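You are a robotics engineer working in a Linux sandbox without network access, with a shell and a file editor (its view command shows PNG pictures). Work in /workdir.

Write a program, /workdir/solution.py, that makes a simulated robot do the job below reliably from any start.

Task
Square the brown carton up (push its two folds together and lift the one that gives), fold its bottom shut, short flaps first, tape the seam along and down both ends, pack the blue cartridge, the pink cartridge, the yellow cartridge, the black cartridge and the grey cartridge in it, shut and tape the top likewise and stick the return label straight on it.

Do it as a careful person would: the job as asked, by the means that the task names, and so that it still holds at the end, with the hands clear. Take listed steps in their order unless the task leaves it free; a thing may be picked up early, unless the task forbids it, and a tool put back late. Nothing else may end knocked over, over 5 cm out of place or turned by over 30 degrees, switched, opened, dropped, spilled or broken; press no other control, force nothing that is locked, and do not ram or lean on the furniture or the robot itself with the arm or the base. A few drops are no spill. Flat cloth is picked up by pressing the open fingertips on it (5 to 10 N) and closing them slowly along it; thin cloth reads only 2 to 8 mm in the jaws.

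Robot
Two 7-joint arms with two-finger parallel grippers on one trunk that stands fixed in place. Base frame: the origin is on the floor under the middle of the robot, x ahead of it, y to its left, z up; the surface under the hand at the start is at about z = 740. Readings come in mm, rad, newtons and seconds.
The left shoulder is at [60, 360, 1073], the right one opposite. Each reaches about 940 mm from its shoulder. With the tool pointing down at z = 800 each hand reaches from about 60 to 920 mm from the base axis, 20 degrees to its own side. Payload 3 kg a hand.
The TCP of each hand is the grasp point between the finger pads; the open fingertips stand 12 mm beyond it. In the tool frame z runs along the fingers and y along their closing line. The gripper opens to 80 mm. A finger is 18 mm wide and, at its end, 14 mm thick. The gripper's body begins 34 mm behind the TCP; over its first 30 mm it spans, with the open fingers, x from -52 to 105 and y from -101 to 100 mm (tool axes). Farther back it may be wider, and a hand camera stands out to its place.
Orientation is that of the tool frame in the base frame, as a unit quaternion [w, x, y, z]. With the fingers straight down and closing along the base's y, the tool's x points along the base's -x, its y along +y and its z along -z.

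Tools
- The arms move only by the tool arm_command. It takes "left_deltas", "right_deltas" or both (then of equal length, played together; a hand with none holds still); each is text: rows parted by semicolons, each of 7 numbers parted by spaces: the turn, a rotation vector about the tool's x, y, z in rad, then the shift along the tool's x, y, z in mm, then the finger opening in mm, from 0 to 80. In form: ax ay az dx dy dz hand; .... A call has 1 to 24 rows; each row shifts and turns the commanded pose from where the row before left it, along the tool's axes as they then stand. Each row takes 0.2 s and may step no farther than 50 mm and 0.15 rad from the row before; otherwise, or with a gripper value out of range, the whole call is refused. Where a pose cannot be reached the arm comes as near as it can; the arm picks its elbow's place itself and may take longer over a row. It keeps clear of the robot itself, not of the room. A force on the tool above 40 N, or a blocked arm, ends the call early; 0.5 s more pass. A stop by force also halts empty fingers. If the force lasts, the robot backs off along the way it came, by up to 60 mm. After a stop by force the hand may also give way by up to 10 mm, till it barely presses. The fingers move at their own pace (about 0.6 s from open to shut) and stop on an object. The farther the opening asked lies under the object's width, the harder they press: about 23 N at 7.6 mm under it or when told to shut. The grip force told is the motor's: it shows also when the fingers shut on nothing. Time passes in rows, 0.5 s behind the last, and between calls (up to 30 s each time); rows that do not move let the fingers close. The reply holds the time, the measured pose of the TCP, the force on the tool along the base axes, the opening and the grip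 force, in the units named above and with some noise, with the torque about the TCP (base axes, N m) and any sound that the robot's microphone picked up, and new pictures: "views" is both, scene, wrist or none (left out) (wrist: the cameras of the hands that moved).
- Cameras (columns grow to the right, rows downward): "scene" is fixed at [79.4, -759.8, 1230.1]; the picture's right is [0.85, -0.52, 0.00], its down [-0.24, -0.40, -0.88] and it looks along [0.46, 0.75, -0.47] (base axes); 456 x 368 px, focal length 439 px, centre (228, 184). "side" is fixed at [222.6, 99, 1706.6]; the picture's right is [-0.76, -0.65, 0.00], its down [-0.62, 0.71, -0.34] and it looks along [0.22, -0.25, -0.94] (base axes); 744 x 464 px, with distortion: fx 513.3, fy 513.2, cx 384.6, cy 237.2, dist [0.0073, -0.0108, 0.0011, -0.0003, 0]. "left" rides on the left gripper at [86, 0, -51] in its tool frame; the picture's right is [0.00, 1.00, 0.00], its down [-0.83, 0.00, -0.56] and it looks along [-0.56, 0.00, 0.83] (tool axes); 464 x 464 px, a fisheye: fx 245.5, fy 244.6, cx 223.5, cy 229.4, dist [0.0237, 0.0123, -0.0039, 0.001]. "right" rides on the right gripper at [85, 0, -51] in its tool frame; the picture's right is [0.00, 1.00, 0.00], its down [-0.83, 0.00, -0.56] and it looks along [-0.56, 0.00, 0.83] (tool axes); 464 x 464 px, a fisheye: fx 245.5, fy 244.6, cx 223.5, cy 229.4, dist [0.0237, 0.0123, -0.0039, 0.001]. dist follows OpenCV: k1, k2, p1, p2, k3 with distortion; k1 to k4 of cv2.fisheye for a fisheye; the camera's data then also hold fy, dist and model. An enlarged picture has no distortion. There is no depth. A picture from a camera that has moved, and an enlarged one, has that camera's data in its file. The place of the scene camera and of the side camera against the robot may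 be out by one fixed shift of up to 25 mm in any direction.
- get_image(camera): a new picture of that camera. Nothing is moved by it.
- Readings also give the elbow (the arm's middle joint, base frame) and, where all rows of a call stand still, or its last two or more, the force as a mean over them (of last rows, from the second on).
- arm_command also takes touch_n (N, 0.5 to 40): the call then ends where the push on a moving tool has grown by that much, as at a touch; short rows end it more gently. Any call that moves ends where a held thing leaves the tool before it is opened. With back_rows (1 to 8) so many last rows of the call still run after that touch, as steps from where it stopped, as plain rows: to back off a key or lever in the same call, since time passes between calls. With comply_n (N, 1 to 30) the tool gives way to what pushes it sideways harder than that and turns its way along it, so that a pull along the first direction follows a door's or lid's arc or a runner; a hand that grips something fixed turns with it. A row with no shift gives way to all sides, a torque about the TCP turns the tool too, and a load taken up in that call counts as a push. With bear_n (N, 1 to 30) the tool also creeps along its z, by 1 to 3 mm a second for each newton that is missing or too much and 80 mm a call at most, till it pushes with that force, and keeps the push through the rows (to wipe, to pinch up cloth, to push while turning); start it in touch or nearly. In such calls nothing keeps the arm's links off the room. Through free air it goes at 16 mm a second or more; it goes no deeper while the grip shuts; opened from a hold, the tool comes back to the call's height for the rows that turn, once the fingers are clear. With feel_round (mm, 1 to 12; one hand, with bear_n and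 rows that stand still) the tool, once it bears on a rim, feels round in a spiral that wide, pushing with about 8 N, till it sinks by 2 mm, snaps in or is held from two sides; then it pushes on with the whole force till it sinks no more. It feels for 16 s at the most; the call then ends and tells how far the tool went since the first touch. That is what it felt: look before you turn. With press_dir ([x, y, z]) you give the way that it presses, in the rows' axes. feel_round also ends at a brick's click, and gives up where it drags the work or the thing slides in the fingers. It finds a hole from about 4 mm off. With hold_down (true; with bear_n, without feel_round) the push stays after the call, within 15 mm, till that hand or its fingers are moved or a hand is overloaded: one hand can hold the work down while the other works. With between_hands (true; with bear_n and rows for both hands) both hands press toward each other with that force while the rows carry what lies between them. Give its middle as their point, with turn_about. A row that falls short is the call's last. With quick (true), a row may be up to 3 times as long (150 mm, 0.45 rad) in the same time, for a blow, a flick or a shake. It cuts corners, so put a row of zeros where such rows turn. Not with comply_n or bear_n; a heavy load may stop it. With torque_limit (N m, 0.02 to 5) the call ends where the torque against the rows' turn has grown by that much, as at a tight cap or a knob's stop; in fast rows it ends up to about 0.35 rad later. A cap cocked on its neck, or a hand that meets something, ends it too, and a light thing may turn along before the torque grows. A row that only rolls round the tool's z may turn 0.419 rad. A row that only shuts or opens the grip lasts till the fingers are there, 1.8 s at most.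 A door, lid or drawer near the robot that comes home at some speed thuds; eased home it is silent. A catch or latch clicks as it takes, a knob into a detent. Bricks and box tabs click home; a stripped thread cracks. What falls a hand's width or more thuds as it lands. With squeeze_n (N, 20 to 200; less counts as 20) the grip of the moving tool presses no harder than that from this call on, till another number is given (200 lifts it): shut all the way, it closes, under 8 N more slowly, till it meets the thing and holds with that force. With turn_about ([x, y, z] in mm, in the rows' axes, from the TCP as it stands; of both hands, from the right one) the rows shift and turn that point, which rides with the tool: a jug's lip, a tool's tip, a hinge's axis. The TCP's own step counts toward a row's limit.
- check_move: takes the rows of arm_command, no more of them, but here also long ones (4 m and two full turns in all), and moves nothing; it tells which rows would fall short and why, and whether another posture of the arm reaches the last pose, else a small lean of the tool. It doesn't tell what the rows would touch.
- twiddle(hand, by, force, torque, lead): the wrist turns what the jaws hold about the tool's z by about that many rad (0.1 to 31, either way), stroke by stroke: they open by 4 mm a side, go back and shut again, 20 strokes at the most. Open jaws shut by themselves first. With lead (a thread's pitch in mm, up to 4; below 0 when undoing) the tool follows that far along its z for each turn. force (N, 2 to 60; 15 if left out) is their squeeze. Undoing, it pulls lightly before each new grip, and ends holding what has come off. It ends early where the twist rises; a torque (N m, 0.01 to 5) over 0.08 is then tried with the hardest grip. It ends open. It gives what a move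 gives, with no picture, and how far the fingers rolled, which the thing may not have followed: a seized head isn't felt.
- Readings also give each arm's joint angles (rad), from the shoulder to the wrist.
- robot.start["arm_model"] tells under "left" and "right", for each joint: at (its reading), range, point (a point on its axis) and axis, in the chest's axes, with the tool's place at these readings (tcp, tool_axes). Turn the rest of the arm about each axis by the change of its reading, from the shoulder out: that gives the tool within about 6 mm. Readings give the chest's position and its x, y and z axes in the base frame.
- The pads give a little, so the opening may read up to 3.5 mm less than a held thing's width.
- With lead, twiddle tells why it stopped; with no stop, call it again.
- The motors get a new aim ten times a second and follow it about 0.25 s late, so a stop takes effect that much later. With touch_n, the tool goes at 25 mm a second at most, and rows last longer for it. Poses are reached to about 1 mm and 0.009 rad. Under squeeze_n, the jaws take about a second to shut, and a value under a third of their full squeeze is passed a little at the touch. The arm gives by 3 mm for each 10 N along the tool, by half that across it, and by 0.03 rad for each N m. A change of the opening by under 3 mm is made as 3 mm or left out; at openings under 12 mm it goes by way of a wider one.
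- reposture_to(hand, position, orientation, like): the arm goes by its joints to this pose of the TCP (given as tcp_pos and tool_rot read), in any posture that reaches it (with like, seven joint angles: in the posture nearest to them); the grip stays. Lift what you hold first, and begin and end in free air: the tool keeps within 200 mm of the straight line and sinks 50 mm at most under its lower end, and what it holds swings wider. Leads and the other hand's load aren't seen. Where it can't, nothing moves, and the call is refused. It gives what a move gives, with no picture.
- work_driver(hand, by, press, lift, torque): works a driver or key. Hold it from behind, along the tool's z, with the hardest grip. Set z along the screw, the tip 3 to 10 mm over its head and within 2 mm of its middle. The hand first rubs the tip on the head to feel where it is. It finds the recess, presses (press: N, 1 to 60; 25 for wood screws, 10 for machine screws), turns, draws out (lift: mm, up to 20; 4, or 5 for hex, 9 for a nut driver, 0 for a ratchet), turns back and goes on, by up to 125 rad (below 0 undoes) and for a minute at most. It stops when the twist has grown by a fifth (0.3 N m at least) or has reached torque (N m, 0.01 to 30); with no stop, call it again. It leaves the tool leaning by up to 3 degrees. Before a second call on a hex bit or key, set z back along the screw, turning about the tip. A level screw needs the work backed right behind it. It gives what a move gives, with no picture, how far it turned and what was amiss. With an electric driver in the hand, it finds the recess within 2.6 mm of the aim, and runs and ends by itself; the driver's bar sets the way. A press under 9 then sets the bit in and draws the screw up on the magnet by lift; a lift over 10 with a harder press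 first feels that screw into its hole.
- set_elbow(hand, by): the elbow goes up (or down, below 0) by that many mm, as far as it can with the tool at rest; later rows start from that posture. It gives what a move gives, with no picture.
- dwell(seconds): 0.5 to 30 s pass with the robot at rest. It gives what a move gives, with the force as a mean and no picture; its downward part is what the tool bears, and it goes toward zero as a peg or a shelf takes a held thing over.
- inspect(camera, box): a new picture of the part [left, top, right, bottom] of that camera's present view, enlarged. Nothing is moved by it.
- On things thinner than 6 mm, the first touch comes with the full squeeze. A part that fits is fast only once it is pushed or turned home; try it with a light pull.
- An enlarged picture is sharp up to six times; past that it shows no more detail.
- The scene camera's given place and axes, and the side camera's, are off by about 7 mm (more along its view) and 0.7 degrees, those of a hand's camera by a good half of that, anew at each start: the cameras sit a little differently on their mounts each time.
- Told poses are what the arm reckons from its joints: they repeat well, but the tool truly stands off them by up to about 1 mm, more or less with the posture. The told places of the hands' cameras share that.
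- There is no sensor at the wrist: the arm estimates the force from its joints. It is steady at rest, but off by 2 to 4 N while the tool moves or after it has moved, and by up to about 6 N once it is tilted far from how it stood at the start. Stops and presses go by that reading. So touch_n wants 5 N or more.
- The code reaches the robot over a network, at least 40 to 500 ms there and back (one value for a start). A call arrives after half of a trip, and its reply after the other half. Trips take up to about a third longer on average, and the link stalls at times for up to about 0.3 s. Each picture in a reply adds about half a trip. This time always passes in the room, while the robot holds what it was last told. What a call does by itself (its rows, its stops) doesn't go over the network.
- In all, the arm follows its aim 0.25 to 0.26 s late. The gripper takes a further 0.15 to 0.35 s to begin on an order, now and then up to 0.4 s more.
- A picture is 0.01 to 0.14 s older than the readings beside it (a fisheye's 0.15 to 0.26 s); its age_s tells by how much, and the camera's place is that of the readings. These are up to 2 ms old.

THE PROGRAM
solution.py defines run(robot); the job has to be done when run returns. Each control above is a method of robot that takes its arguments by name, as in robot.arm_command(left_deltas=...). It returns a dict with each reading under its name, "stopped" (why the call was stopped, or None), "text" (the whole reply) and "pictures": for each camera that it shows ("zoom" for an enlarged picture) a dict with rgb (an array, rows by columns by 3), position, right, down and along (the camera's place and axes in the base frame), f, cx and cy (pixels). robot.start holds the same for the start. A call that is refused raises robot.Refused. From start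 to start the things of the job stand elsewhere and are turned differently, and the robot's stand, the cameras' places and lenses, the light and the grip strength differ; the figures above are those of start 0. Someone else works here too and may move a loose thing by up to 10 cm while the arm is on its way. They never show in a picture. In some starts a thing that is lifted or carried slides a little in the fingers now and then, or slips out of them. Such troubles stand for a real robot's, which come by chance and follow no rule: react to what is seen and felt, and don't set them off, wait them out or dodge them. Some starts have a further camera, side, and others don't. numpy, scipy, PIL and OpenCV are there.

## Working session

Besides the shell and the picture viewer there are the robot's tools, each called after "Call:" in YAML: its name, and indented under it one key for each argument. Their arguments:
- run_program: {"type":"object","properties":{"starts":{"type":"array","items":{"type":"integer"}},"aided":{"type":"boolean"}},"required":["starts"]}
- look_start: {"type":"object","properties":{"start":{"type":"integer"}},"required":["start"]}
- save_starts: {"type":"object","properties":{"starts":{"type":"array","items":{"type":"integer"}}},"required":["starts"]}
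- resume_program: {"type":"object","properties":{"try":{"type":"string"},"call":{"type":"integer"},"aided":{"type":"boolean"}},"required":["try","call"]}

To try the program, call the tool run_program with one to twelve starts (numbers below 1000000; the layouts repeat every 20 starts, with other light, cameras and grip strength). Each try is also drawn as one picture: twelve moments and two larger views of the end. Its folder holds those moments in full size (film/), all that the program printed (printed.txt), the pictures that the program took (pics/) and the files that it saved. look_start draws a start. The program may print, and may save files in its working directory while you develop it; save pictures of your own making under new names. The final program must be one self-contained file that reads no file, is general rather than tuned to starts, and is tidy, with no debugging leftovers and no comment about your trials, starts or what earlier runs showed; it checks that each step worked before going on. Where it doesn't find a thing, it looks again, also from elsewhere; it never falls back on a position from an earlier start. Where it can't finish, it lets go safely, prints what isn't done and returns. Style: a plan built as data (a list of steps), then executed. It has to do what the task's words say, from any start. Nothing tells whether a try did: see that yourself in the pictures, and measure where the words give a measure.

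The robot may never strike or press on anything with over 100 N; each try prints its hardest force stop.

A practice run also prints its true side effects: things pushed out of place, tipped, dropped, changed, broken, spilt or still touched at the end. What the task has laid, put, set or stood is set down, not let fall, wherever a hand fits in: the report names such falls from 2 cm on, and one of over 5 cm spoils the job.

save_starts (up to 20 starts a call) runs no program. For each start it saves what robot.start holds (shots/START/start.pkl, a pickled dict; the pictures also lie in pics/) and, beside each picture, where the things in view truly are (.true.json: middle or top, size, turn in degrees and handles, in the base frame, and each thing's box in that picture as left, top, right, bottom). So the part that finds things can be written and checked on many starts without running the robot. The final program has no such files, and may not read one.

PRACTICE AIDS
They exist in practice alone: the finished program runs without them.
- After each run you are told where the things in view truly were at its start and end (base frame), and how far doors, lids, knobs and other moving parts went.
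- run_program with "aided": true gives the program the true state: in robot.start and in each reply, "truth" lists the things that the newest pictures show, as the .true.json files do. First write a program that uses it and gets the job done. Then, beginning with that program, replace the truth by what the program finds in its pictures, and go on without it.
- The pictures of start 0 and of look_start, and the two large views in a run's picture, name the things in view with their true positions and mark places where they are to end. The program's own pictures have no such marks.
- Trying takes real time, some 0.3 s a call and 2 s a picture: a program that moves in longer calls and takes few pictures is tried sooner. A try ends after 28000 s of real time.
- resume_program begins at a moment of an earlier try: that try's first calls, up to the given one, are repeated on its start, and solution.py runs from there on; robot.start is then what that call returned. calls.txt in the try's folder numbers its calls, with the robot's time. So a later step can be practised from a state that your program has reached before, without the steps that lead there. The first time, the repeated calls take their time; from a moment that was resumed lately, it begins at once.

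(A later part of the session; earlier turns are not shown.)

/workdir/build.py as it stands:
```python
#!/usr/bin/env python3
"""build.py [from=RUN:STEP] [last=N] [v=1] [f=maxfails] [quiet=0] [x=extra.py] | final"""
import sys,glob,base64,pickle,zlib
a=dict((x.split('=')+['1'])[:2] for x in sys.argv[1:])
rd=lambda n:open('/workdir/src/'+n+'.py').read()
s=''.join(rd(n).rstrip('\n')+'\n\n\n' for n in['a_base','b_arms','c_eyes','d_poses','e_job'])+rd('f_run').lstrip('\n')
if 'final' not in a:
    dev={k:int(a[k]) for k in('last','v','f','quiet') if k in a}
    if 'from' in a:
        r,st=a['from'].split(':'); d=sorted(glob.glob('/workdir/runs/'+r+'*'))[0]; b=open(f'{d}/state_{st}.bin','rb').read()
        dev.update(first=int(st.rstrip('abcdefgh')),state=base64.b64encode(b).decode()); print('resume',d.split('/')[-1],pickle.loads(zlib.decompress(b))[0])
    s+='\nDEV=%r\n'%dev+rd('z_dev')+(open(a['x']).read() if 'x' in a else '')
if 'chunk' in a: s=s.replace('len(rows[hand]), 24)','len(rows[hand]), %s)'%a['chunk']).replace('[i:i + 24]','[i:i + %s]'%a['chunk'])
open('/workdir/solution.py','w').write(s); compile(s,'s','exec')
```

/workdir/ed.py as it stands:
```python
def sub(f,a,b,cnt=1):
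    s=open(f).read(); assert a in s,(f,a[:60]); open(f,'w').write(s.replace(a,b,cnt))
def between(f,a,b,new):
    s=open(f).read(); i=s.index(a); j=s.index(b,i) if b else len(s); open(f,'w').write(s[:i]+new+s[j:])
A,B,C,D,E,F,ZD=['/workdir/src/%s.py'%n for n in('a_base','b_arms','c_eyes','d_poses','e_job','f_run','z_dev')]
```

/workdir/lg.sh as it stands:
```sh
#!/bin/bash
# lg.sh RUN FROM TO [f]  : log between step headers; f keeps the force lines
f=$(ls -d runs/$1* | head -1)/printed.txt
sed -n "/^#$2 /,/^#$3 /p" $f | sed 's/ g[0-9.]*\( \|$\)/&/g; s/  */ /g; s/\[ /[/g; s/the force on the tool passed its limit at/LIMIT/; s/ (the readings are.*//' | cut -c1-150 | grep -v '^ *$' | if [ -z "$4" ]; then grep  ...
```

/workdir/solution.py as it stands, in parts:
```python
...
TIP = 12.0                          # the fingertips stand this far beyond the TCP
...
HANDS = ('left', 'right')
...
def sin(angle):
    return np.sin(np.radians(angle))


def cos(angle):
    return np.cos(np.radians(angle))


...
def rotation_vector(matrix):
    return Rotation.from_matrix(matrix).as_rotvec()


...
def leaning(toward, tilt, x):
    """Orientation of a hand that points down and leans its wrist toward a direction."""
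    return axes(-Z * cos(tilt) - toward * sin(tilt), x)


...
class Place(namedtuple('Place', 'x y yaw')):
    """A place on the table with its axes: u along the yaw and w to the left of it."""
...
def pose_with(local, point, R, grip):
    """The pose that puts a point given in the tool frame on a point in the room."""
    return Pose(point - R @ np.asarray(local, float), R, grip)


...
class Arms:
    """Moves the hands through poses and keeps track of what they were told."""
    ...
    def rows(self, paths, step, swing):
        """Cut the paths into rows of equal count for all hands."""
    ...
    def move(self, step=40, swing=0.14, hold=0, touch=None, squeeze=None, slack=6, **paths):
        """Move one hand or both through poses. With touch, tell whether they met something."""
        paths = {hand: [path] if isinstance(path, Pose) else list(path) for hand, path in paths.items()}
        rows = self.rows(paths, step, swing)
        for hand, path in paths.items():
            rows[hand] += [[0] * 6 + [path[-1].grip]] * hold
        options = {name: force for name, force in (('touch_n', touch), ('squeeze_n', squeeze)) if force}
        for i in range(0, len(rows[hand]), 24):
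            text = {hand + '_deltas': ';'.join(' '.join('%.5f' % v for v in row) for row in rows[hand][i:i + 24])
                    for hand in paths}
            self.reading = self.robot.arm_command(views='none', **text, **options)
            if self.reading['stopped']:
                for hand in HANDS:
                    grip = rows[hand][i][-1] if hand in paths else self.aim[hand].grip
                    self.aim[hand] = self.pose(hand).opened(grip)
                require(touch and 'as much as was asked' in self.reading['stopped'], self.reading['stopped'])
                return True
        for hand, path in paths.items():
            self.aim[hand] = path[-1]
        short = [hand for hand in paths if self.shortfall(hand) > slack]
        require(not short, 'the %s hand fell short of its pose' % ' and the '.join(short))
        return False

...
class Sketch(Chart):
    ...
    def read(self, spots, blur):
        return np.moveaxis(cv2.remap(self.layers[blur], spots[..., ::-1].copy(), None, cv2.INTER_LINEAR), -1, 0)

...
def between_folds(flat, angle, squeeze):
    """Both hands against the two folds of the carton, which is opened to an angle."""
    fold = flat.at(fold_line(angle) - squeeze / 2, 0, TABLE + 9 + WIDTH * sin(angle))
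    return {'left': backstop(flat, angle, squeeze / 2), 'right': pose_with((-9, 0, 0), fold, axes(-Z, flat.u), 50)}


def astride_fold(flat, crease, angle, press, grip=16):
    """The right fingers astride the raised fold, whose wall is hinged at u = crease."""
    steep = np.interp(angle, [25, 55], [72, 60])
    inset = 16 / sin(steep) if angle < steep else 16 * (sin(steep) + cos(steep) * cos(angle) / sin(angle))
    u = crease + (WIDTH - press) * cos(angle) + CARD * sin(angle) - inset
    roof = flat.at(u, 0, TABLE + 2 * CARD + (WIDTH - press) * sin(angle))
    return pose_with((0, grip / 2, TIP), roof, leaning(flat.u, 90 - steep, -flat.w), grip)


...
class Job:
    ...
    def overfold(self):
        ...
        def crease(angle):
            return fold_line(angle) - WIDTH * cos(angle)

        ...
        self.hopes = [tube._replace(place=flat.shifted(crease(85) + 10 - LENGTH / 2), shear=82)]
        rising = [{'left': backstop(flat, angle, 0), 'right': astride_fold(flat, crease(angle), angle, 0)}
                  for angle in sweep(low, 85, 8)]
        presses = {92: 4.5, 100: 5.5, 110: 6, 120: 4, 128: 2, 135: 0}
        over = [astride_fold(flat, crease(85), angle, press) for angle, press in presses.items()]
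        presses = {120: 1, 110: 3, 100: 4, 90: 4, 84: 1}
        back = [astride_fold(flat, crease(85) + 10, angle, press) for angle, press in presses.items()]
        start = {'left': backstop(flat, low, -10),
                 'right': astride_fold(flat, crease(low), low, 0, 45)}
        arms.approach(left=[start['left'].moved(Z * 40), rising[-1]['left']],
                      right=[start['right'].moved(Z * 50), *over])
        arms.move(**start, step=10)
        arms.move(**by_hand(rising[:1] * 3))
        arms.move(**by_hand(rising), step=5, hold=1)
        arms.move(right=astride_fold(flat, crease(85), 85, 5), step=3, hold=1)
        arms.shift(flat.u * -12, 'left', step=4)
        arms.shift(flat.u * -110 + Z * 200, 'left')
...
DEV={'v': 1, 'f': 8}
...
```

```bash
cd /workdir; for s in 60 62 63 64 65 70; do echo == $s; ./lg.sh 108_start$s 2 5 f; done 2>&1 | cut -c1-130 | head -150
```

```text
== 60
#2 square @38 t88
 42 l [436 -29 755] F[-1 27 6] g50.2 r [435 -415 755] F[0 -31 0] g49.9 
 43 l [436 -29 755] F[-2 30 6] g50.2 r [435 -414 769] F[0 -28 -1] g49.9 
 44 l [434 -117 758] F[-3 2 -3] g49.9 r [435 -433 877] F[1 -2 -3] g49.9 
 45 l [435 -170 760] F[1 4 -2] g49.9 r [435 -435 898] F[-1 -4 -2] g49.9 
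 53 carton 0.75 (434 -163 -90) s27 
#3 overfold @53 t121
 59 l [434 -126 758] F[0 5 -3] g49.9 r [436 -428 890] F[0 -4 3] g16.3 
 60 l [435 -178 759] F[-1 7 -3] g49.9 r [436 -431 907] F[-1 -4 8] g15.7 
 61 r [436 -432 907] F[-3 -6 21] g15.0 
 67 r [435 -433 903] F[-1 0 6] g17.0 
 72 r [398 -463 1199] F[0 -1 -4] g16.3 RP 
 73 l [472 -186 1199] F[0 -1 -2] g80.0 r [398 -463 1199] F[0 -1 -5] g80.0 
 75 carton 0.76 (434 -317 -90) s87 
#4 stand_up @75 t175
 79 l [435 -198 872] F[-2 10 -1] g60.2 r [434 -448 872] F[1 -11 -2] g59.8 
 80 l [435 -87 870] F[1 9 0] g60.2 r [435 -336 873] F[1 -11 -1] g60.2 
 87 carton 0.73 (435 -227 -90) s90 
 89 l [276 -163 1070] F[-3 -5 -2] g80.0 RP 
 90 l [277 -163 896] F[-3 -4 -2] g40.0 
 91 l [319 -178 896] F[-5 -4 -3] g40.0 
 92 l [318 -178 896] F[-5 -4 -3] g3.2/30 
 103 carton 0.76 (436 -226 -106) s86 L0 0 S-2 0 err 1.1 -0.1 -0.4 | wall 87 0 0 0 -0
#5 fold_short @103 t227
== 62
#2 square @38 t89
 42 l [439 -75 755] F[-2 29 9] g50.0 r [438 -462 756] F[-1 -31 0] g50.0 
 43 l [439 -75 755] F[-2 31 9] g50.0 r [438 -461 770] F[-1 -27 2] g50.0 
 44 l [437 -161 758] F[0 6 0] g50.0 r [438 -480 878] F[1 -2 3] g50.0 
 45 l [438 -216 760] F[0 4 0] g50.0 r [438 -481 898] F[1 -1 1] g50.0 
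 53 carton 0.64 (438 -210 -90) s27 err 0.1 -0.4 -0.0 | wall 28 
#3 overfold @53 t122
 59 l [438 -172 758] F[0 8 0] g50.0 r [438 -474 890] F[0 -3 6] g16.1 
 60 l [439 -223 759] F[0 8 0] g50.0 r [438 -478 907] F[-1 -2 10] g15.8 
 61 r [438 -479 907] F[-2 -3 22] g15.3 
 67 r [437 -480 903] F[-2 3 10] g16.9 
 68 r [437 -489 903] F[-2 1 6] g16.6 
 75 carton 0.63 (437 -361 -90) s86 err -0.8 -1.5 -0.3 | wall 87 
#4 stand_up @75 t174
 79 l [438 -244 872] F[0 10 3] g60.0 r [436 -494 872] F[-1 -8 0] g60.0 
 80 l [436 -87 870] F[1 10 0] g60.1 r [435 -337 873] F[0 -10 -1] g60.1 
 87 carton 0.62 (435 -223 -90) s90 err 0.1 -0.9 -0.0 | wall 90 
 103 carton 0.71 (437 -279 -110) s86 L1 1 S-0 -0 err -0.8 0.3 -0.6 | wall 87 0 -0 0 0
#5 fold_short @103 t227
== 63
#2 square @38 t88
 42 l [589 -71 755] F[-3 26 7] g50.1 r [582 -457 755] F[2 -24 0] g50.1 
 43 l [589 -71 755] F[-2 27 7] g50.1 r [583 -456 769] F[-1 -24 0] g50.1 
 44 l [586 -157 757] F[-1 8 -2] g50.1 r [583 -475 878] F[2 -3 0] g50.1 
 45 l [586 -210 760] F[-2 8 1] g50.1 r [583 -476 898] F[1 -5 -2] g50.1 
 51 l [644 -45 1184] F[-1 3 3] g80.1 r [548 -402 1199] F[-1 0 0] g80.1 
 53 carton 0.70 (585 -203 -91) s26 err -2.3 0.3 0.4 | wall 28 
#3 overfold @53 t119
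 58 l [587 -78 754] F[-1 4 1] g50.1 r [583 -443 810] F[0 -1 -1] g16.2 
 59 l [586 -165 758] F[-3 9 0] g50.1 r [583 -467 890] F[0 -4 5] g16.2 
 60 l [586 -219 759] F[-3 10 -1] g50.1 r [583 -470 907] F[1 -2 8] g15.7 
 61 r [583 -471 907] F[-1 -4 18] g15.1 
 63 l [586 -98 959] F[-2 3 1] g50.1 
 67 r [582 -472 903] F[0 2 7] g16.8 
 70 l [587 -99 1070] F[-4 5 0] g50.1 r [582 -489 1069] F[0 1 -1] g16.0 
 75 carton 0.66 (583 -355 -91) s87 err -1.4 0.1 0.2 | wall 87 
#4 stand_up @75 t169
 79 l [586 -237 872] F[-2 11 2] g60.2 r [581 -487 873] F[0 -9 -1] g59.4 
 80 l [584 -87 871] F[-2 10 -1] g59.9 r [584 -337 873] F[0 -8 -1] g59.6 
 87 carton 0.67 (583 -224 -90) s90 err -1.1 0.5 0.1 | wall 89 
 94 l [660 -174 998] F[-3 4 1] g3.1/28 
 95 l [660 -174 983] F[-3 3 1] g3.1/28 stopped in row 8 (left hand): the force on the tool changed by as much as was asked; the co
 96 l [661 -174 983] F[-3 3 1] g30.2 
 103 carton 0.71 (585 -222 -90) s88 L0 1 S-1 1 err -1.9 0.7 0.3 | wall 87 0 0 0 -0
#5 fold_short @103 t220
== 64
#2 square @38 t88
 42 l [488 -49 754] F[-2 28 9] g50.2 r [485 -436 756] F[0 -29 1] g50.2 
 43 l [489 -49 754] F[-2 29 9] g50.2 r [485 -435 769] F[0 -28 1] g50.2 
 44 l [487 -135 758] F[1 5 -2] g50.2 r [485 -454 878] F[0 -7 2] g50.2 
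 45 l [487 -190 760] F[0 4 -2] g50.2 r [485 -455 898] F[0 -4 -2] g50.2 
 53 carton 0.69 (487 -183 -90) s27 err 0.4 0.7 -0.5 | wall 27 
#3 overfold @53 t120
 59 l [488 -146 758] F[0 6 -1] g50.2 r [485 -448 890] F[1 -7 5] g16.3 
 60 l [487 -197 759] F[1 8 -2] g50.2 r [485 -451 907] F[2 -4 9] g15.6 
 61 r [486 -453 907] F[-1 -5 21] g14.8 
 67 r [485 -453 903] F[3 -1 7] g17.1 
 68 r [484 -462 903] F[2 -1 4] g16.7 
 75 carton 0.70 (485 -336 -91) s87 err -0.0 -0.1 0.4 | wall 87 
#4 stand_up @75 t173
 79 l [488 -217 872] F[0 10 1] g60.0 r [484 -467 872] F[1 -10 -2] g59.7 
 80 l [484 -87 870] F[0 9 0] g60.0 r [483 -337 873] F[1 -11 -1] g59.7 
 87 carton 0.68 (483 -225 -90) s90 err -0.1 -0.2 -0.0 | wall 90 
 103 carton 0.74 (484 -224 -105) s87 L0 1 S-2 1 err 0.7 0.4 0.2 | wall 87 0 -0 0 0
#5 fold_short @103 t224
== 65
#2 square @38 t100
 42 l [440 -181 755] F[-2 28 10] g50.2 r [438 -568 757] F[-2 -28 1] g50.2 
 43 l [440 -181 755] F[-2 30 10] g50.2 r [439 -567 770] F[-2 -27 2] g50.2 
 45 l [438 -321 760] F[-1 3 -2] g50.2 r [438 -586 898] F[-1 -4 0] g50.2 
 53 carton 0.69 (438 -315 -90) s28 err 0.5 -0.9 0.4 | wall 28 
#3 overfold @53 t137
 59 l [438 -277 758] F[-2 7 -1] g50.2 r [440 -578 891] F[-1 -6 9] g16.3 
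 60 l [439 -327 759] F[-3 8 -2] g50.2 r [440 -582 907] F[1 -5 11] g15.6 
 61 r [440 -583 907] F[-2 -7 23] g14.8 
 64 r [441 -544 904] F[0 -3 5] g16.3 stopped in row 10 (right hand): LIMIT 40 N
FAILED 64 [('overfold', 1499), ('move', 305)]
Could not square the carton: stopped in row 10 (right hand): LIMIT 40 N
#2 square @67 t174
 72 carton 0.71 (437 -372 -89) s40 err 0.5 -2.0 -0.1 | wall 40 
 77 carton 0.72 (437 -371 -89) s40 err 0.4 -2.0 -0.0 | wall 40 
#3 overfold @77 t188
 82 l [435 -240 756] F[-1 3 0] g50.2 r [441 -592 842] F[-1 -6 5] g16.0 
 83 l [437 -342 757] F[-2 5 -1] g50.2 r [441 -615 903] F[-1 -5 9] g15.6 
 84 l [437 -364 758] F[-2 2 -2] g50.2 r [442 -617 907] F[-2 -4 12] g15.2 
 85 r [442 -618 907] F[-3 -4 22] g14.4 
 91 r [442 -618 904] F[0 0 9] g16.7 
 92 r [442 -628 903] F[1 -2 7] g16.3 
 99 carton 0.71 (439 -502 -88) s87 err 0.8 -1.4 0.6 | wall 87 
#4 stand_up @99 t245
 103 l [436 -383 871] F[-3 11 1] g60.0 r [442 -633 873] F[0 -12 0] g60.0 
 104 l [436 -142 870] F[-2 9 -2] g60.0 r [435 -392 872] F[-1 -12 -2] g60.0 
 111 carton 0.71 (435 -290 -90) s91 err 0.8 -0.9 0.2 | wall 90 
FAILED 111 [('stand_up', 1508), ('slide_to', 1585)]
Could not stand the carton bottom up: the carton did not slide along
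#2 square @113 t277
 118 carton 0.71 (435 -290 -90) s91 err 0.9 -0.8 0.2 | wall 90 
#3 overfold @118 t284
#4 stand_up @118 t284
 122 l [435 -163 872] F[-3 11 2] g60.0 r [436 -413 872] F[-1 -10 -1] g60.0 
 123 l [436 -140 870] F[-1 10 0] g60.0 r [436 -390 872] F[-3 -12 1] g60.0 
 130 carton 0.71 (435 -277 -90) s91 err 0.6 -1.2 0.1 | wall 90 
 146 carton 0.68 (435 -273 -90) s88 L1 1 S1 2 err -0.1 -0.3 0.1 | wall 88 0 0 0 0
#5 fold_short @146 t343
== 70
#2 square @38 t91
 42 l [435 -87 754] F[0 28 10] g50.1 r [437 -474 756] F[0 -32 1] g50.1 
 43 l [435 -87 754] F[-1 30 11] g50.1 r [438 -473 770] F[-2 -28 2] g50.1 
 44 l [434 -176 758] F[1 4 -1] g50.1 r [437 -491 877] F[-2 -3 2] g50.1 
 45 l [435 -228 759] F[0 5 -3] g50.1 r [438 -493 897] F[0 -4 0] g50.1 
 53 carton 0.74 (435 -222 -90) s27 err -0.4 0.8 -0.7 | wall 28 
#3 overfold @53 t125
 59 l [435 -184 758] F[1 9 -2] g50.1 r [437 -486 890] F[0 -5 8] g16.2 
 60 l [436 -235 759] F[0 10 -3] g50.1 r [437 -489 907] F[0 -4 12] g15.5 
 61 r [437 -490 906] F[-2 -5 25] g14.8 
 64 r [436 -382 864] F[0 -3 3] g16.2 
 65 r [436 -377 860] F[2 -4 7] g16.0 
 67 r [436 -490 903] F[-3 0 12] g17.2 
 68 r [436 -501 903] F[-2 0 9] g16.6 
 75 carton 0.73 (437 -374 -90) s87 err 0.3 0.5 -0.2 | wall 87 
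#4 stand_up @75 t180
 79 l [438 -255 872] F[1 12 1] g60.1 r [436 -505 873] F[0 -11 1] g59.9 
 80 l [436 -87 871] F[0 12 -2] g60.1 r [435 -337 873] F[0 -10 2] g60.1 
 87 carton 0.72 (434 -233 -90) s90 err 0.1 0.4 -0.4 | wall 90 
```

```bash
cd /workdir; cp -r src old/src_ctx17a; cat > x17a.py <<'EOF'

_move = Arms.move
def move(self, *a, **k):
    DEV['chunk'] = 2 if (DEV.get('step') == 'overfold' and list(k) == ['right', 'step'] and k['step'] == 5) else 24
    DEV['v'] = 3 if DEV['chunk'] == 2 else 1
    return _move(self, *a, **k)
Arms.move = move
EOF
./build.py from=108_start65:3 last=3 v=1 f=0 x=x17a.py quiet=0; sed -i "s/len(rows\[hand\]), 24)/len(rows[hand]), DEV.get('chunk',24))/; s/\[i:i + 24\]/[i:i + DEV.get('chunk',24)]/" solution.py; grep -n "chunk" solution.py | cut -c1-150
```

```text
resume 108_start65 53
297:        for i in range(0, len(rows[hand]), DEV.get('chunk',24)):
298:            text = {hand + '_deltas': ';'.join(' '.join('%.5f' % v for v in row) for row in rows[hand][i:i + DEV.get('chunk',24)])
2157:    DEV['chunk'] = 2 if (DEV.get('step') == 'overfold' and list(k) == ['right', 'step'] and k['step'] == 5) else 24
2158:    DEV['v'] = 3 if DEV['chunk'] == 2 else 1
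```

Call:
resume_program:
  try: "108_start65"
  call: 53
  aided: true

```text
start 65: the program ran to its end; ended at 218 s after 46 calls; force stops 0; side effects: none; picture: runs/109_start65/film.png
truly, at the start (base frame, mm): brown carton middle [534.0, -313.0, 742.0], turned -93.0 degrees; blue cartridge middle [394.0, -69.0, 764.0], turned -87.0 degrees; brown carton inside top [489.0, -310.0, 818.0], turned -93.0 degrees; pink cartridge middle [450.0, -68.0, 764.0], turned -92.0 degrees; yellow cartridge middle [506.0, -68.0, 764.0], turned -88.0 degrees; black cartridge middle [562.0, -67.0, 764.0], turned -86.0 degrees; grey cartridge middle [618.0, -66.0, 764.0], turned -91.0 degrees; return label middle [452.0, 94.0, 815.0], turned -101.0 degrees; brown carton back wall middle [525.0, -462.0, 751.0], turned to 178.0 degrees (shut 90.0, open 0.0); brown carton back top flap middle [614.0, -468.0, 751.0], turned to 0.0 degrees (shut 90.0, open 0.0); label feeder middle [485.0, 87.0, 777.0], turned -101.0 degrees; brown carton back bottom flap middle [436.0, -457.0, 751.0], turned to 0.0 degrees (shut 90.0, open 0.0); brown carton front top flap middle [622.0, -318.0, 742.0], turned to 0.0 degrees (shut 90.0, open 0.0); brown carton left wall middle [536.0, -278.0, 748.0], turned to 2.0 degrees (shut 90.0, open 0.0); brown carton front bottom flap middle [445.0, -308.0, 742.0], turned to 0.0 degrees (shut 90.0, open 0.0); brown carton left top flap middle [621.0, -283.0, 748.0], turned to 0.0 degrees (shut 90.0, open 0.0)
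truly, at the end (base frame, mm): blue cartridge middle [394.0, -69.0, 764.0], turned -87.0 degrees; brown carton inside top [396.0, -471.0, 818.0], turned -89.0 degrees; pink cartridge middle [450.0, -68.0, 764.0], turned -92.0 degrees; yellow cartridge middle [506.0, -68.0, 764.0], turned -88.0 degrees; black cartridge middle [562.0, -67.0, 764.0], turned -86.0 degrees; grey cartridge middle [618.0, -66.0, 764.0], turned -91.0 degrees; return label middle [452.0, 94.0, 815.0], turned -101.0 degrees; brown carton back wall middle [440.0, -474.0, 895.0], turned to 91.4 degrees (shut 90.0, open 0.0); brown carton back bottom flap middle [351.0, -474.0, 895.0], turned to 0.0 degrees (shut 90.0, open 0.0); brown carton back top flap middle [529.0, -473.0, 895.0], turned to 0.0 degrees (shut 90.0, open 0.0); brown carton right wall middle [441.0, -584.0, 819.0], turned to 88.6 degrees (shut 90.0, open 0.0); brown carton left top flap middle [524.0, -359.0, 819.0], turned to 0.0 degrees (shut 90.0, open 0.0); brown carton right bottom flap middle [356.0, -585.0, 818.0], turned to 0.0 degrees (shut 90.0, open 0.0); brown carton left wall middle [439.0, -360.0, 819.0], turned to 88.6 degrees (shut 90.0, open 0.0); brown carton right top flap middle [526.0, -583.0, 818.0], turned to -0.0 degrees (shut 90.0, open 0.0); brown carton left bottom flap middle [354.0, -361.0, 819.0], turned to 0.0 degrees (shut 90.0, open 0.0)
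truly, parts that move: brown carton back wall turns from 90 (shut) to 0 (open) degrees: 178 at the start, 45 to 178 on the way, 91.4 at the end; brown carton back top flap turns from 90 (shut) to 0 (open) degrees: 0 at the start, 0 to 0 on the way, 0 at the end; brown carton back bottom flap turns from 90 (shut) to 0 (open) degrees: 0 at the start, 0 to 0 on the way, 0 at the end; brown carton front top flap turns from 90 (shut) to 0 (open) degrees: 0 at the start, 0 to 0.2 on the way, 0.2 at the end; brown carton left wall turns from 90 (shut) to 0 (open) degrees: 2 at the start, 2 to 112 on the way, 88.6 at the end; brown carton front bottom flap turns from 90 (shut) to 0 (open) degrees: 0 at the start, 0 to 0.2 on the way, 0.2 at the end; brown carton left top flap turns from 90 (shut) to 0 (open) degrees: 0 at the start, 0 to 0 on the way, 0 at the end; brown carton left bottom flap turns from 90 (shut) to 0 (open) degrees: 0 at the start, 0 to 0 on the way, 0 at the end
#3 overfold @53 t0
   59 l [ 438 -277  758] F[-2  7 -1] g50.2 r [ 440 -578  891] F[ 1 -6  9] g16.0  
   60 l [ 439 -327  759] F[-3  7 -2] g50.2 r [ 441 -582  907] F[ 2 -5 10] g15.6  
   61 r [ 441 -583  907] F[-2 -8 22] g14.8  
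      T [441.0, -451.0, 742.0] 0 [('ri', 84.6)]
   65 r [ 441 -575  908] F[ 1 -6 23] g14.8  
      T [441.0, -451.0, 742.0] 0 [('ri', 87.8)]
   67 r [ 441 -567  909] F[ 2 -4 24] g14.4  
      T [441.0, -451.0, 742.0] 0 [('ri', 92.0)]
   69 r [ 441 -557  908] F[ 0 -3 31] g13.7  
      T [441.0, -446.0, 742.0] 0 [('ri', 95.9)]
   71 r [ 440 -545  903] F[ 0  0 17] g17.1/3  
      T [441.0, -446.0, 742.0] 0 [('ri', 99.6)]
   73 r [ 440 -535  900] F[-3  2 24] g18.2/7  
      T [441.0, -446.0, 742.0] 0 [('ri', 103.5)]
   75 r [ 440 -526  898] F[-1  3 27] g18.6/8  
      T [441.0, -446.0, 742.0] 0 [('ri', 107.9)]
   77 r [ 440 -515  895] F[-1  6 27] g19.0/10  
      T [441.0, -447.0, 742.0] 0 [('ri', 112.0)]
   79 r [ 440 -506  892] F[ 1  7 28] g19.4/11  
      T [440.0, -461.0, 742.0] 0 [('ri', 122.4)]
   81 r [ 440 -498  880] F[-2  1  6] g16.7  
      T [440.0, -462.0, 742.0] 0 [('ri', 126.1)]
   83 r [ 440 -490  875] F[-1  0  3] g18.2  
      T [440.0, -459.0, 742.0] 0 [('ri', 129.4)]
   85 r [ 439 -482  870] F[-1  1  2] g16.3  
      T [439.0, -459.0, 742.0] 0 [('ri', 132.8)]
   87 r [ 439 -475  864] F[0 0 2] g16.0  
      T [440.0, -457.0, 742.0] 0 [('ri', 135.0)]
   89 r [ 439 -470  860] F[ 1 -2  6] g16.0  
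   91 r [ 440 -584  903] F[ 0 -1 11] g16.7  
   92 r [ 440 -593  903] F[-1 -1  9] g16.3  
    99 carton 0.73 (439 -471 -89) s89 err 0.5 -1.1 -0.2 | wall 89
```

```bash
cd /workdir; cat > x17b.py <<'EOF'

_move = Arms.move
def move(self, *a, **k):
    DEV['chunk'] = 24
    if DEV.get('step') == 'square' and k.get('step') == 6 and k.get('hold') == 2:
        DEV['cuts'] = [0, 24] + list(range(25, 45))
    else: DEV['cuts'] = None
    return _move(self, *a, **k)
Arms.move = move
def cuts(n):
    c = DEV.get('cuts') or list(range(0, n, 24))
    c = [i for i in c if i < n] + [n]
    for a, b in zip(c, c[1:]):
        DEV['v'] = 3 if b - a == 1 and DEV.get('cuts') else 1
        yield a, b
EOF
./build.py from=108_start61:2 last=2 v=1 f=0 x=x17b.py quiet=0; sed -i "s/for i in range(0, len(rows\[hand\]), 24)/for i, j in cuts(len(rows[hand]))/; s/\[i:i + 24\]/[i:j]/" solution.py; grep -n "cuts(len" solution.py | cut -c1-150
python3 - <<'EOF'
exec(open('/workdir/rl.py').read())
flat=Place(438,-337,-90)
sq={2: 23, 7: 23, 12: 20, 20: 14, 30: 10, 40: 7, 50: 6, 60: 5, 70: 5, 80: 5}
op=[between_folds(flat,a,s) for a,s in sq.items()]
n=0
for (a,p),q in zip(list(zip(sq,op))[2:],op[1:]):
    c=int(np.ceil(max(max(np.linalg.norm(p[h].p-q[h].p)/6,np.linalg.norm(rotation_vector(q[h].R.T@p[h].R))/.14) for h in HANDS))); n+=c
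    print(a,n,p['left'].p,p['right'].p)
EOF
```

```text
resume 108_start61 38
297:        for i, j in cuts(len(rows[hand])):
12 3 [ 438.   -156.28  754.  ] [ 438.   -521.    780.19]
20 7 [ 438.   -159.05  754.  ] [ 438.  -524.   800.3]
30 11 [ 438.   -168.1   754.42] [ 438. -526.  824.]
40 15 [ 438.   -185.59  756.5 ] [ 438.   -531.5   845.42]
50 20 [ 438.   -210.23  757.47] [ 438.   -540.    863.91]
60 25 [ 438.   -237.82  758.35] [ 438.  -548.5  878.9]
70 29 [ 438.   -260.39  758.98] [ 438.   -548.5   889.95]
80 34 [ 438.   -284.74  759.37] [ 438.   -548.5   896.72]
```

Call:
resume_program:
  try: "108_start61"
  call: 38
  aided: true

```text
start 61: the program ran to its end; ended at 124 s after 38 calls; force stops 0; side effects: none; picture: runs/110_start61/film.png
truly, at the start (base frame, mm): brown carton middle [486.0, -236.0, 742.0], turned -95.0 degrees; blue cartridge middle [367.0, -19.0, 764.0], turned -90.0 degrees; brown carton inside top [442.0, -232.0, 818.0], turned -95.0 degrees; pink cartridge middle [422.0, -22.0, 764.0], turned -95.0 degrees; yellow cartridge middle [478.0, -24.0, 764.0], turned -91.0 degrees; black cartridge middle [535.0, -26.0, 764.0], turned -89.0 degrees; grey cartridge middle [590.0, -29.0, 764.0], turned -94.0 degrees; return label middle [462.0, 137.0, 815.0], turned -78.0 degrees; brown carton left wall middle [490.0, -201.0, 748.0], turned to 2.0 degrees (shut 90.0, open 0.0); brown carton left bottom flap middle [405.0, -194.0, 748.0], turned to 0.0 degrees (shut 90.0, open 0.0); brown carton front bottom flap middle [398.0, -228.0, 742.0], turned to 0.0 degrees (shut 90.0, open 0.0); brown carton left top flap middle [574.0, -209.0, 748.0], turned to 0.0 degrees (shut 90.0, open 0.0); brown carton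 front top flap middle [575.0, -245.0, 742.0], turned to 0.0 degrees (shut 90.0, open 0.0); brown carton back wall middle [472.0, -386.0, 751.0], turned to 178.0 degrees (shut 90.0, open 0.0); brown carton back bottom flap middle [384.0, -377.0, 751.0], turned to 0.0 degrees (shut 90.0, open 0.0); label feeder middle [495.0, 144.0, 777.0], turned -78.0 degrees
truly, at the end (base frame, mm): brown carton middle [438.0, -282.0, 742.0], turned -90.0 degrees; blue cartridge middle [367.0, -19.0, 764.0], turned -90.0 degrees; brown carton inside top [393.0, -281.0, 818.0], turned -90.0 degrees; pink cartridge middle [422.0, -22.0, 764.0], turned -95.0 degrees; yellow cartridge middle [478.0, -24.0, 764.0], turned -91.0 degrees; black cartridge middle [535.0, -26.0, 764.0], turned -89.0 degrees; grey cartridge middle [590.0, -29.0, 764.0], turned -94.0 degrees; return label middle [462.0, 137.0, 815.0], turned -78.0 degrees; brown carton back wall middle [437.0, -410.0, 824.0], turned to 148.6 degrees (shut 90.0, open 0.0); brown carton back bottom flap middle [348.0, -409.0, 824.0], turned to 0.0 degrees (shut 90.0, open 0.0); brown carton back top flap middle [526.0, -410.0, 824.0], turned to 0.0 degrees (shut 90.0, open 0.0); brown carton left wall middle [438.0, -235.0, 784.0], turned to 31.4 degrees (shut 90.0, open 0.0); brown carton left top flap middle [523.0, -235.0, 784.0], turned to 0.0 degrees (shut 90.0, open 0.0); brown carton right wall middle [437.0, -457.0, 781.0], turned to 31.4 degrees (shut 90.0, open 0.0); brown carton right bottom flap middle [352.0, -456.0, 781.0], turned to 0.0 degrees (shut 90.0, open 0.0); brown carton left bottom flap middle [353.0, -234.0, 784.0], turned to 0.0 degrees (shut 90.0, open 0.0)
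truly, parts that move: brown carton left wall turns from 90 (shut) to 0 (open) degrees: 2 at the start, 2 to 83.4 on the way, 31.4 at the end; brown carton left bottom flap turns from 90 (shut) to 0 (open) degrees: 0 at the start, 0 to 0 on the way, 0 at the end; brown carton front bottom flap turns from 90 (shut) to 0 (open) degrees: 0 at the start, 0 to 0.1 on the way, 0.1 at the end; brown carton left top flap turns from 90 (shut) to 0 (open) degrees: 0 at the start, 0 to 0 on the way, 0 at the end; brown carton front top flap turns from 90 (shut) to 0 (open) degrees: 0 at the start, 0 to 0.1 on the way, 0.1 at the end; brown carton back wall turns from 90 (shut) to 0 (open) degrees: 178 at the start, 96.6 to 178 on the way, 148.6 at the end; brown carton back bottom flap turns from 90 (shut) to 0 (open) degrees: 0 at the start, 0 to 0 on the way, 0 at the end; brown carton back top flap turns from 90 (shut) to 0 (open) degrees: 0 at the start, 0 to 0 on the way, 0 at the end
#2 square @38 t0
   42 l [ 440 -144  755] F[-3 31 11] g50.0 r [ 436 -530  756] F[  0 -31   0] g50.0  
   43 l [ 441 -144  755] F[-2 30 11] g50.0 r [ 437 -529  770] F[  0 -27   2] g50.0  
      T [436.0, -359.0, 746.0] 2 [('le', 65.1)]
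   46 l [ 438 -236  758] F[0 4 0] g50.0 r [ 436 -548  880] F[ 0 -3  0] g50.0  
      T [437.0, -366.0, 746.0] 2 [('le', 68.1)]
   48 l [ 437 -242  759] F[0 2 0] g50.0 r [ 436 -548  882] F[-1 -1  0] g50.0  
      T [437.0, -371.0, 746.0] 2 [('le', 70.3)]
   50 l [ 438 -248  759] F[ 1  3 -1] g50.0 r [ 436 -549  885] F[ 0 -2  0] g50.0  
      T [437.0, -377.0, 746.0] 2 [('le', 72.6)]
   52 l [ 438 -253  758] F[ 0  3 -1] g50.0 r [ 437 -549  887] F[-1 -3 -1] g50.0  
      T [437.0, -384.0, 747.0] 2 [('le', 75.2)]
   54 l [ 438 -259  759] F[-1  3 -2] g50.0 r [ 436 -549  891] F[-1 -2  0] g50.0  
      T [437.0, -390.0, 742.0] 0 [('le', 75.3)]
   56 l [ 438 -265  760] F[-2  1  1] g50.0 r [ 436 -549  892] F[0 0 1] g50.0  
      T [437.0, -394.0, 743.0] 0 [('le', 77.3)]
   58 l [ 438 -269  759] F[0 2 0] g50.0 r [ 437 -549  893] F[ 0 -2  0] g50.0  
      T [437.0, -399.0, 743.0] 0 [('le', 79.1)]
   60 l [ 438 -274  760] F[0 4 1] g50.0 r [ 436 -548  895] F[ 1 -3  1] g50.0  
      T [437.0, -405.0, 743.0] 1 [('le', 80.8)]
   62 l [ 438 -279  760] F[-2  6  3] g50.0 r [ 436 -549  896] F[ 1 -4 -1] g50.0  
      T [437.0, -412.0, 743.0] 1 [('le', 83.4)]
   64 l [ 438 -284  760] F[ 0  3 -1] g50.0 r [ 437 -549  898] F[ 0 -2  0] g50.0  
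      T [437.0, -412.0, 743.0] 1 [('le', 83.4)]
   66 l [ 438 -284  760] F[ 0  4 -1] g50.0 r [ 437 -549  898] F[ 0 -3  0] g50.0  
      T [437.0, -412.0, 743.0] 1 [('le', 83.4)]
   68 l [ 438 -284  760] F[ 0  4 -1] g50.0 r [ 437 -549  898] F[ 0 -3  0] g50.0  
    76 carton 0.76 (438 -281 -91) s31 err -0.8 -0.1 -0.5 | wall 31
```

```bash
cd /workdir; python3 - <<'EOF'
from ed import *
sub(D,'''def astride_fold(flat, crease, angle, press, grip=16):
    """The right fingers astride the raised fold, whose wall is hinged at u = crease."""
    steep = np.interp(angle, [25, 55], [72, 60])
    inset = 16 / sin(steep) if angle < steep else 16 * (sin(steep) + cos(steep) * cos(angle) / sin(angle))
''','''def astride_fold(flat, crease, angle, press, wider=0):
    """The right fingers astride the raised fold, whose wall is hinged at u = crease."""
    steep, gap = np.interp(angle, [25, 55], [72, 60]), 24
    inset = gap / sin(steep) if angle < steep else gap * (sin(steep) + cos(steep) * cos(angle) / sin(angle))
''')
sub(D,"return pose_with((0, grip / 2, TIP), roof, leaning(flat.u, 90 - steep, -flat.w), grip)","return pose_with((0, (gap + wider) / 2, TIP), roof, leaning(flat.u, 90 - steep, -flat.w), gap + wider)")
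sub(E,"astride_fold(flat, crease(low), low, 0, 45)}","astride_fold(flat, crease(low), low, 0, 22)}")
EOF
cat > x17a.py <<'EOF'

_move = Arms.move
def move(self, *a, **k):
    DEV['chunk'] = 3 if (DEV.get('step') == 'overfold' and k.get('step') == 5) else 24
    DEV['v'] = 3 if DEV['chunk'] == 3 else 1
    return _move(self, *a, **k)
Arms.move = move
EOF
cat > bx.sh <<'EOF'
./build.py "$@" v=1 f=0 x=x17a.py; sed -i "s/len(rows\[hand\]), 24)/len(rows[hand]), DEV.get('chunk',24))/; s/\[i:i + 24\]/[i:i + DEV.get('chunk',24)]/" solution.py
EOF
chmod +x bx.sh; ./bx.sh from=108_start65:3 last=3
```

```text
resume 108_start65 53
```

Call:
resume_program:
  try: "108_start65"
  call: 53
  aided: true

```text
start 65: the program ran to its end; ended at 229 s after 60 calls; force stops 0; side effects: none; picture: runs/111_start65/film.png
truly, at the start (base frame, mm): brown carton middle [534.0, -313.0, 742.0], turned -93.0 degrees; blue cartridge middle [394.0, -69.0, 764.0], turned -87.0 degrees; brown carton inside top [489.0, -310.0, 818.0], turned -93.0 degrees; pink cartridge middle [450.0, -68.0, 764.0], turned -92.0 degrees; yellow cartridge middle [506.0, -68.0, 764.0], turned -88.0 degrees; black cartridge middle [562.0, -67.0, 764.0], turned -86.0 degrees; grey cartridge middle [618.0, -66.0, 764.0], turned -91.0 degrees; return label middle [452.0, 94.0, 815.0], turned -101.0 degrees; brown carton back wall middle [525.0, -462.0, 751.0], turned to 178.0 degrees (shut 90.0, open 0.0); brown carton back top flap middle [614.0, -468.0, 751.0], turned to 0.0 degrees (shut 90.0, open 0.0); label feeder middle [485.0, 87.0, 777.0], turned -101.0 degrees; brown carton back bottom flap middle [436.0, -457.0, 751.0], turned to 0.0 degrees (shut 90.0, open 0.0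); brown carton front top flap middle [622.0, -318.0, 742.0], turned to 0.0 degrees (shut 90.0, open 0.0); brown carton left wall middle [536.0, -278.0, 748.0], turned to 2.0 degrees (shut 90.0, open 0.0); brown carton front bottom flap middle [445.0, -308.0, 742.0], turned to 0.0 degrees (shut 90.0, open 0.0); brown carton left top flap middle [621.0, -283.0, 748.0], turned to 0.0 degrees (shut 90.0, open 0.0)
truly, at the end (base frame, mm): blue cartridge middle [394.0, -69.0, 764.0], turned -87.0 degrees; brown carton inside top [395.0, -464.0, 818.0], turned -90.0 degrees; pink cartridge middle [450.0, -68.0, 764.0], turned -92.0 degrees; yellow cartridge middle [506.0, -68.0, 764.0], turned -88.0 degrees; black cartridge middle [562.0, -67.0, 764.0], turned -86.0 degrees; grey cartridge middle [618.0, -66.0, 764.0], turned -91.0 degrees; return label middle [452.0, 94.0, 815.0], turned -101.0 degrees; brown carton back wall middle [440.0, -470.0, 895.0], turned to 92.4 degrees (shut 90.0, open 0.0); brown carton back bottom flap middle [351.0, -470.0, 895.0], turned to 0.0 degrees (shut 90.0, open 0.0); brown carton back top flap middle [528.0, -470.0, 895.0], turned to 0.0 degrees (shut 90.0, open 0.0); brown carton left top flap middle [524.0, -355.0, 819.0], turned to 0.0 degrees (shut 90.0, open 0.0); brown carton right wall middle [440.0, -579.0, 819.0], turned to 87.6 degrees (shut 90.0, open 0.0); brown carton right bottom flap middle [355.0, -579.0, 818.0], turned to 0.0 degrees (shut 90.0, open 0.0); brown carton left wall middle [439.0, -355.0, 819.0], turned to 87.6 degrees (shut 90.0, open 0.0); brown carton right top flap middle [525.0, -579.0, 818.0], turned to -0.0 degrees (shut 90.0, open 0.0); brown carton left bottom flap middle [354.0, -355.0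, 819.0], turned to 0.0 degrees (shut 90.0, open 0.0)
truly, parts that move: brown carton back wall turns from 90 (shut) to 0 (open) degrees: 178 at the start, 45 to 178 on the way, 92.4 at the end; brown carton back top flap turns from 90 (shut) to 0 (open) degrees: 0 at the start, 0 to 0 on the way, 0 at the end; brown carton back bottom flap turns from 90 (shut) to 0 (open) degrees: 0 at the start, 0 to 0 on the way, 0 at the end; brown carton front top flap turns from 90 (shut) to 0 (open) degrees: 0 at the start, 0 to 0.1 on the way, 0.1 at the end; brown carton left wall turns from 90 (shut) to 0 (open) degrees: 2 at the start, 2 to 127.6 on the way, 87.6 at the end; brown carton front bottom flap turns from 90 (shut) to 0 (open) degrees: 0 at the start, 0 to 0.2 on the way, 0.2 at the end; brown carton left top flap turns from 90 (shut) to 0 (open) degrees: 0 at the start, 0 to 0 on the way, 0 at the end; brown carton right wall turns from 90 (shut) to 0 (open) degrees: 28.2 at the start, 22.8 to 135 on the way, 87.6 at the end

   97 r [ 439 -497  878] F[-1  0  4] g25.1  
      T [439.0, -461.0, 742.0] 0 [('ri', 127.6)]
   99 r [ 439 -486  871] F[-1 -2  1] g24.3  
      T [439.0, -459.0, 742.0] 0 [('ri', 132.4)]
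   101 r [ 439 -476  863] F[ 0 -2  3] g24.3  
      T [439.0, -457.0, 742.0] 0 [('ri', 135.0)]
   103 r [ 439 -470  858] F[ 0 -3  4] g23.9  
   105 r [ 440 -590  902] F[-2 -1  8] g24.3  
   106 r [ 440 -590  902] F[-2 -1  8] g24.3  
    113 carton 0.72 (438 -465 -90) s88 err 0.8 -2.0 0.3 | wall 88 
                                                                                                                                                                                                                                                                                                                                                                                                                                                                                                                                                                                                                                                                                                                                                                                                                                                                                                                                                                                                                                                                                                                                                                                                                                                                                                                                                                                                                                                                                                                                                                                                                                                                                                                                                                                                                                                                                                                                                                                                                                                                                
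END t227
```

```bash
cd /workdir; cat > tf.sh <<'EOF'
# tf.sh RUN : force lines with the truth line after them
cat $(ls -d runs/$1* | head -1)/printed.txt | sed 's/  */ /g; s/\[ /[/g; s/\.0,/,/g; s/\.0\]/]/; s/the force on the tool passed its limit at/LIMIT/; s/ (the readings are.*//' | grep -v '^ *$' | awk '/^ T/{t=$0; next} {print $0, t; t=""}' | cut -c1-150
EOF
chmod +x tf.sh; ./tf.sh 111
```

```text
#3 overfold @53 t0 
 58 l [438 -190 754] F[-1 3 0] g50.2 r [439 -550 815] F[-1 -4 -1] g25.5/4  
 60 l [438 -194 754] F[-1 4 -1] g50.2 r [440 -551 823] F[0 -6 2] g24.7   T None None [('ri', 27.2)]
 62 l [438 -201 754] F[0 4 -1] g50.2 r [440 -551 836] F[0 -4 2] g24.3   T None None [('ri', 33.1)]
 64 l [438 -212 755] F[-1 5 0] g50.2 r [440 -553 848] F[0 -3 3] g24.7   T None None [('le', 39.3)]
 66 l [438 -227 756] F[-1 6 0] g50.2 r [440 -558 859] F[1 -4 3] g24.7   T None None [('le', 45.6)]
 68 l [438 -239 756] F[-2 6 0] g50.2 r [440 -563 867] F[-1 -5 4] g24.7   T None None [('le', 50.5)]
 70 l [438 -252 757] F[-2 4 -1] g50.2 r [440 -566 875] F[-2 -6 4] g24.3   T None None [('le', 56.0)]
 72 l [438 -265 758] F[-1 5 -2] g50.2 r [440 -569 881] F[0 -4 5] g24.7   T None None [('le', 60.7)]
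 74 l [438 -278 758] F[-1 3 -2] g50.2 r [440 -572 887] F[0 -5 5] g25.1   T None None [('le', 65.8)]
 76 l [438 -292 759] F[-2 3 0] g50.2 r [440 -573 893] F[0 -5 4] g25.5/5   T None None [('le', 72.1)]
 78 l [438 -306 759] F[-3 3 -2] g50.2 r [440 -575 897] F[-1 -4 6] g25.5/5   T None None [('le', 77.9)]
 80 l [439 -320 760] F[-2 2 -2] g50.2 r [440 -576 901] F[-1 -4 5] g25.5/5   T None None [('le', 83.9)]
 82 l [439 -330 759] F[-2 3 -1] g50.2 r [440 -578 902] F[0 -5 4] g25.1/4   T None None [('le', 87.5)]
 83 r [440 -578 901] F[-2 -5 16] g25.1/4  
 87 r [440 -566 901] F[-1 -4 14] g25.5/5   T None None [('ri', 88.8)]
 89 r [440 -552 901] F[-2 -3 15] g26.2/6   T None None [('ri', 94.1)]
 91 r [440 -538 899] F[0 -2 17] g26.2/7   T None None [('ri', 100.2)]
 93 r [440 -523 895] F[0 2 18] g27.0/9   T None None [('ri', 106.4)]
 95 r [440 -509 889] F[1 4 19] g27.0/9   T None None [('ri', 112.7)]
 97 r [439 -497 878] F[-1 0 4] g25.1   T None None [('ri', 122.6)]
 99 r [439 -486 871] F[-1 -2 1] g24.3   T [439, -461, 742] 0 [('ri', 127.6)]
 101 r [439 -476 863] F[0 -2 3] g24.3   T [439, -459, 742] 0 [('ri', 132.4)]
 103 r [439 -470 858] F[0 -3 4] g23.9   T [439, -457, 742] 0 [('ri', 135.0)]
 105 r [440 -590 902] F[-2 -1 8] g24.3  
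 106 r [440 -590 902] F[-2 -1 8] g24.3  
 113 carton 0.72 (438 -465 -90) s88 err 0.8 -2.0 0.3 | wall 88  
END t227  
```

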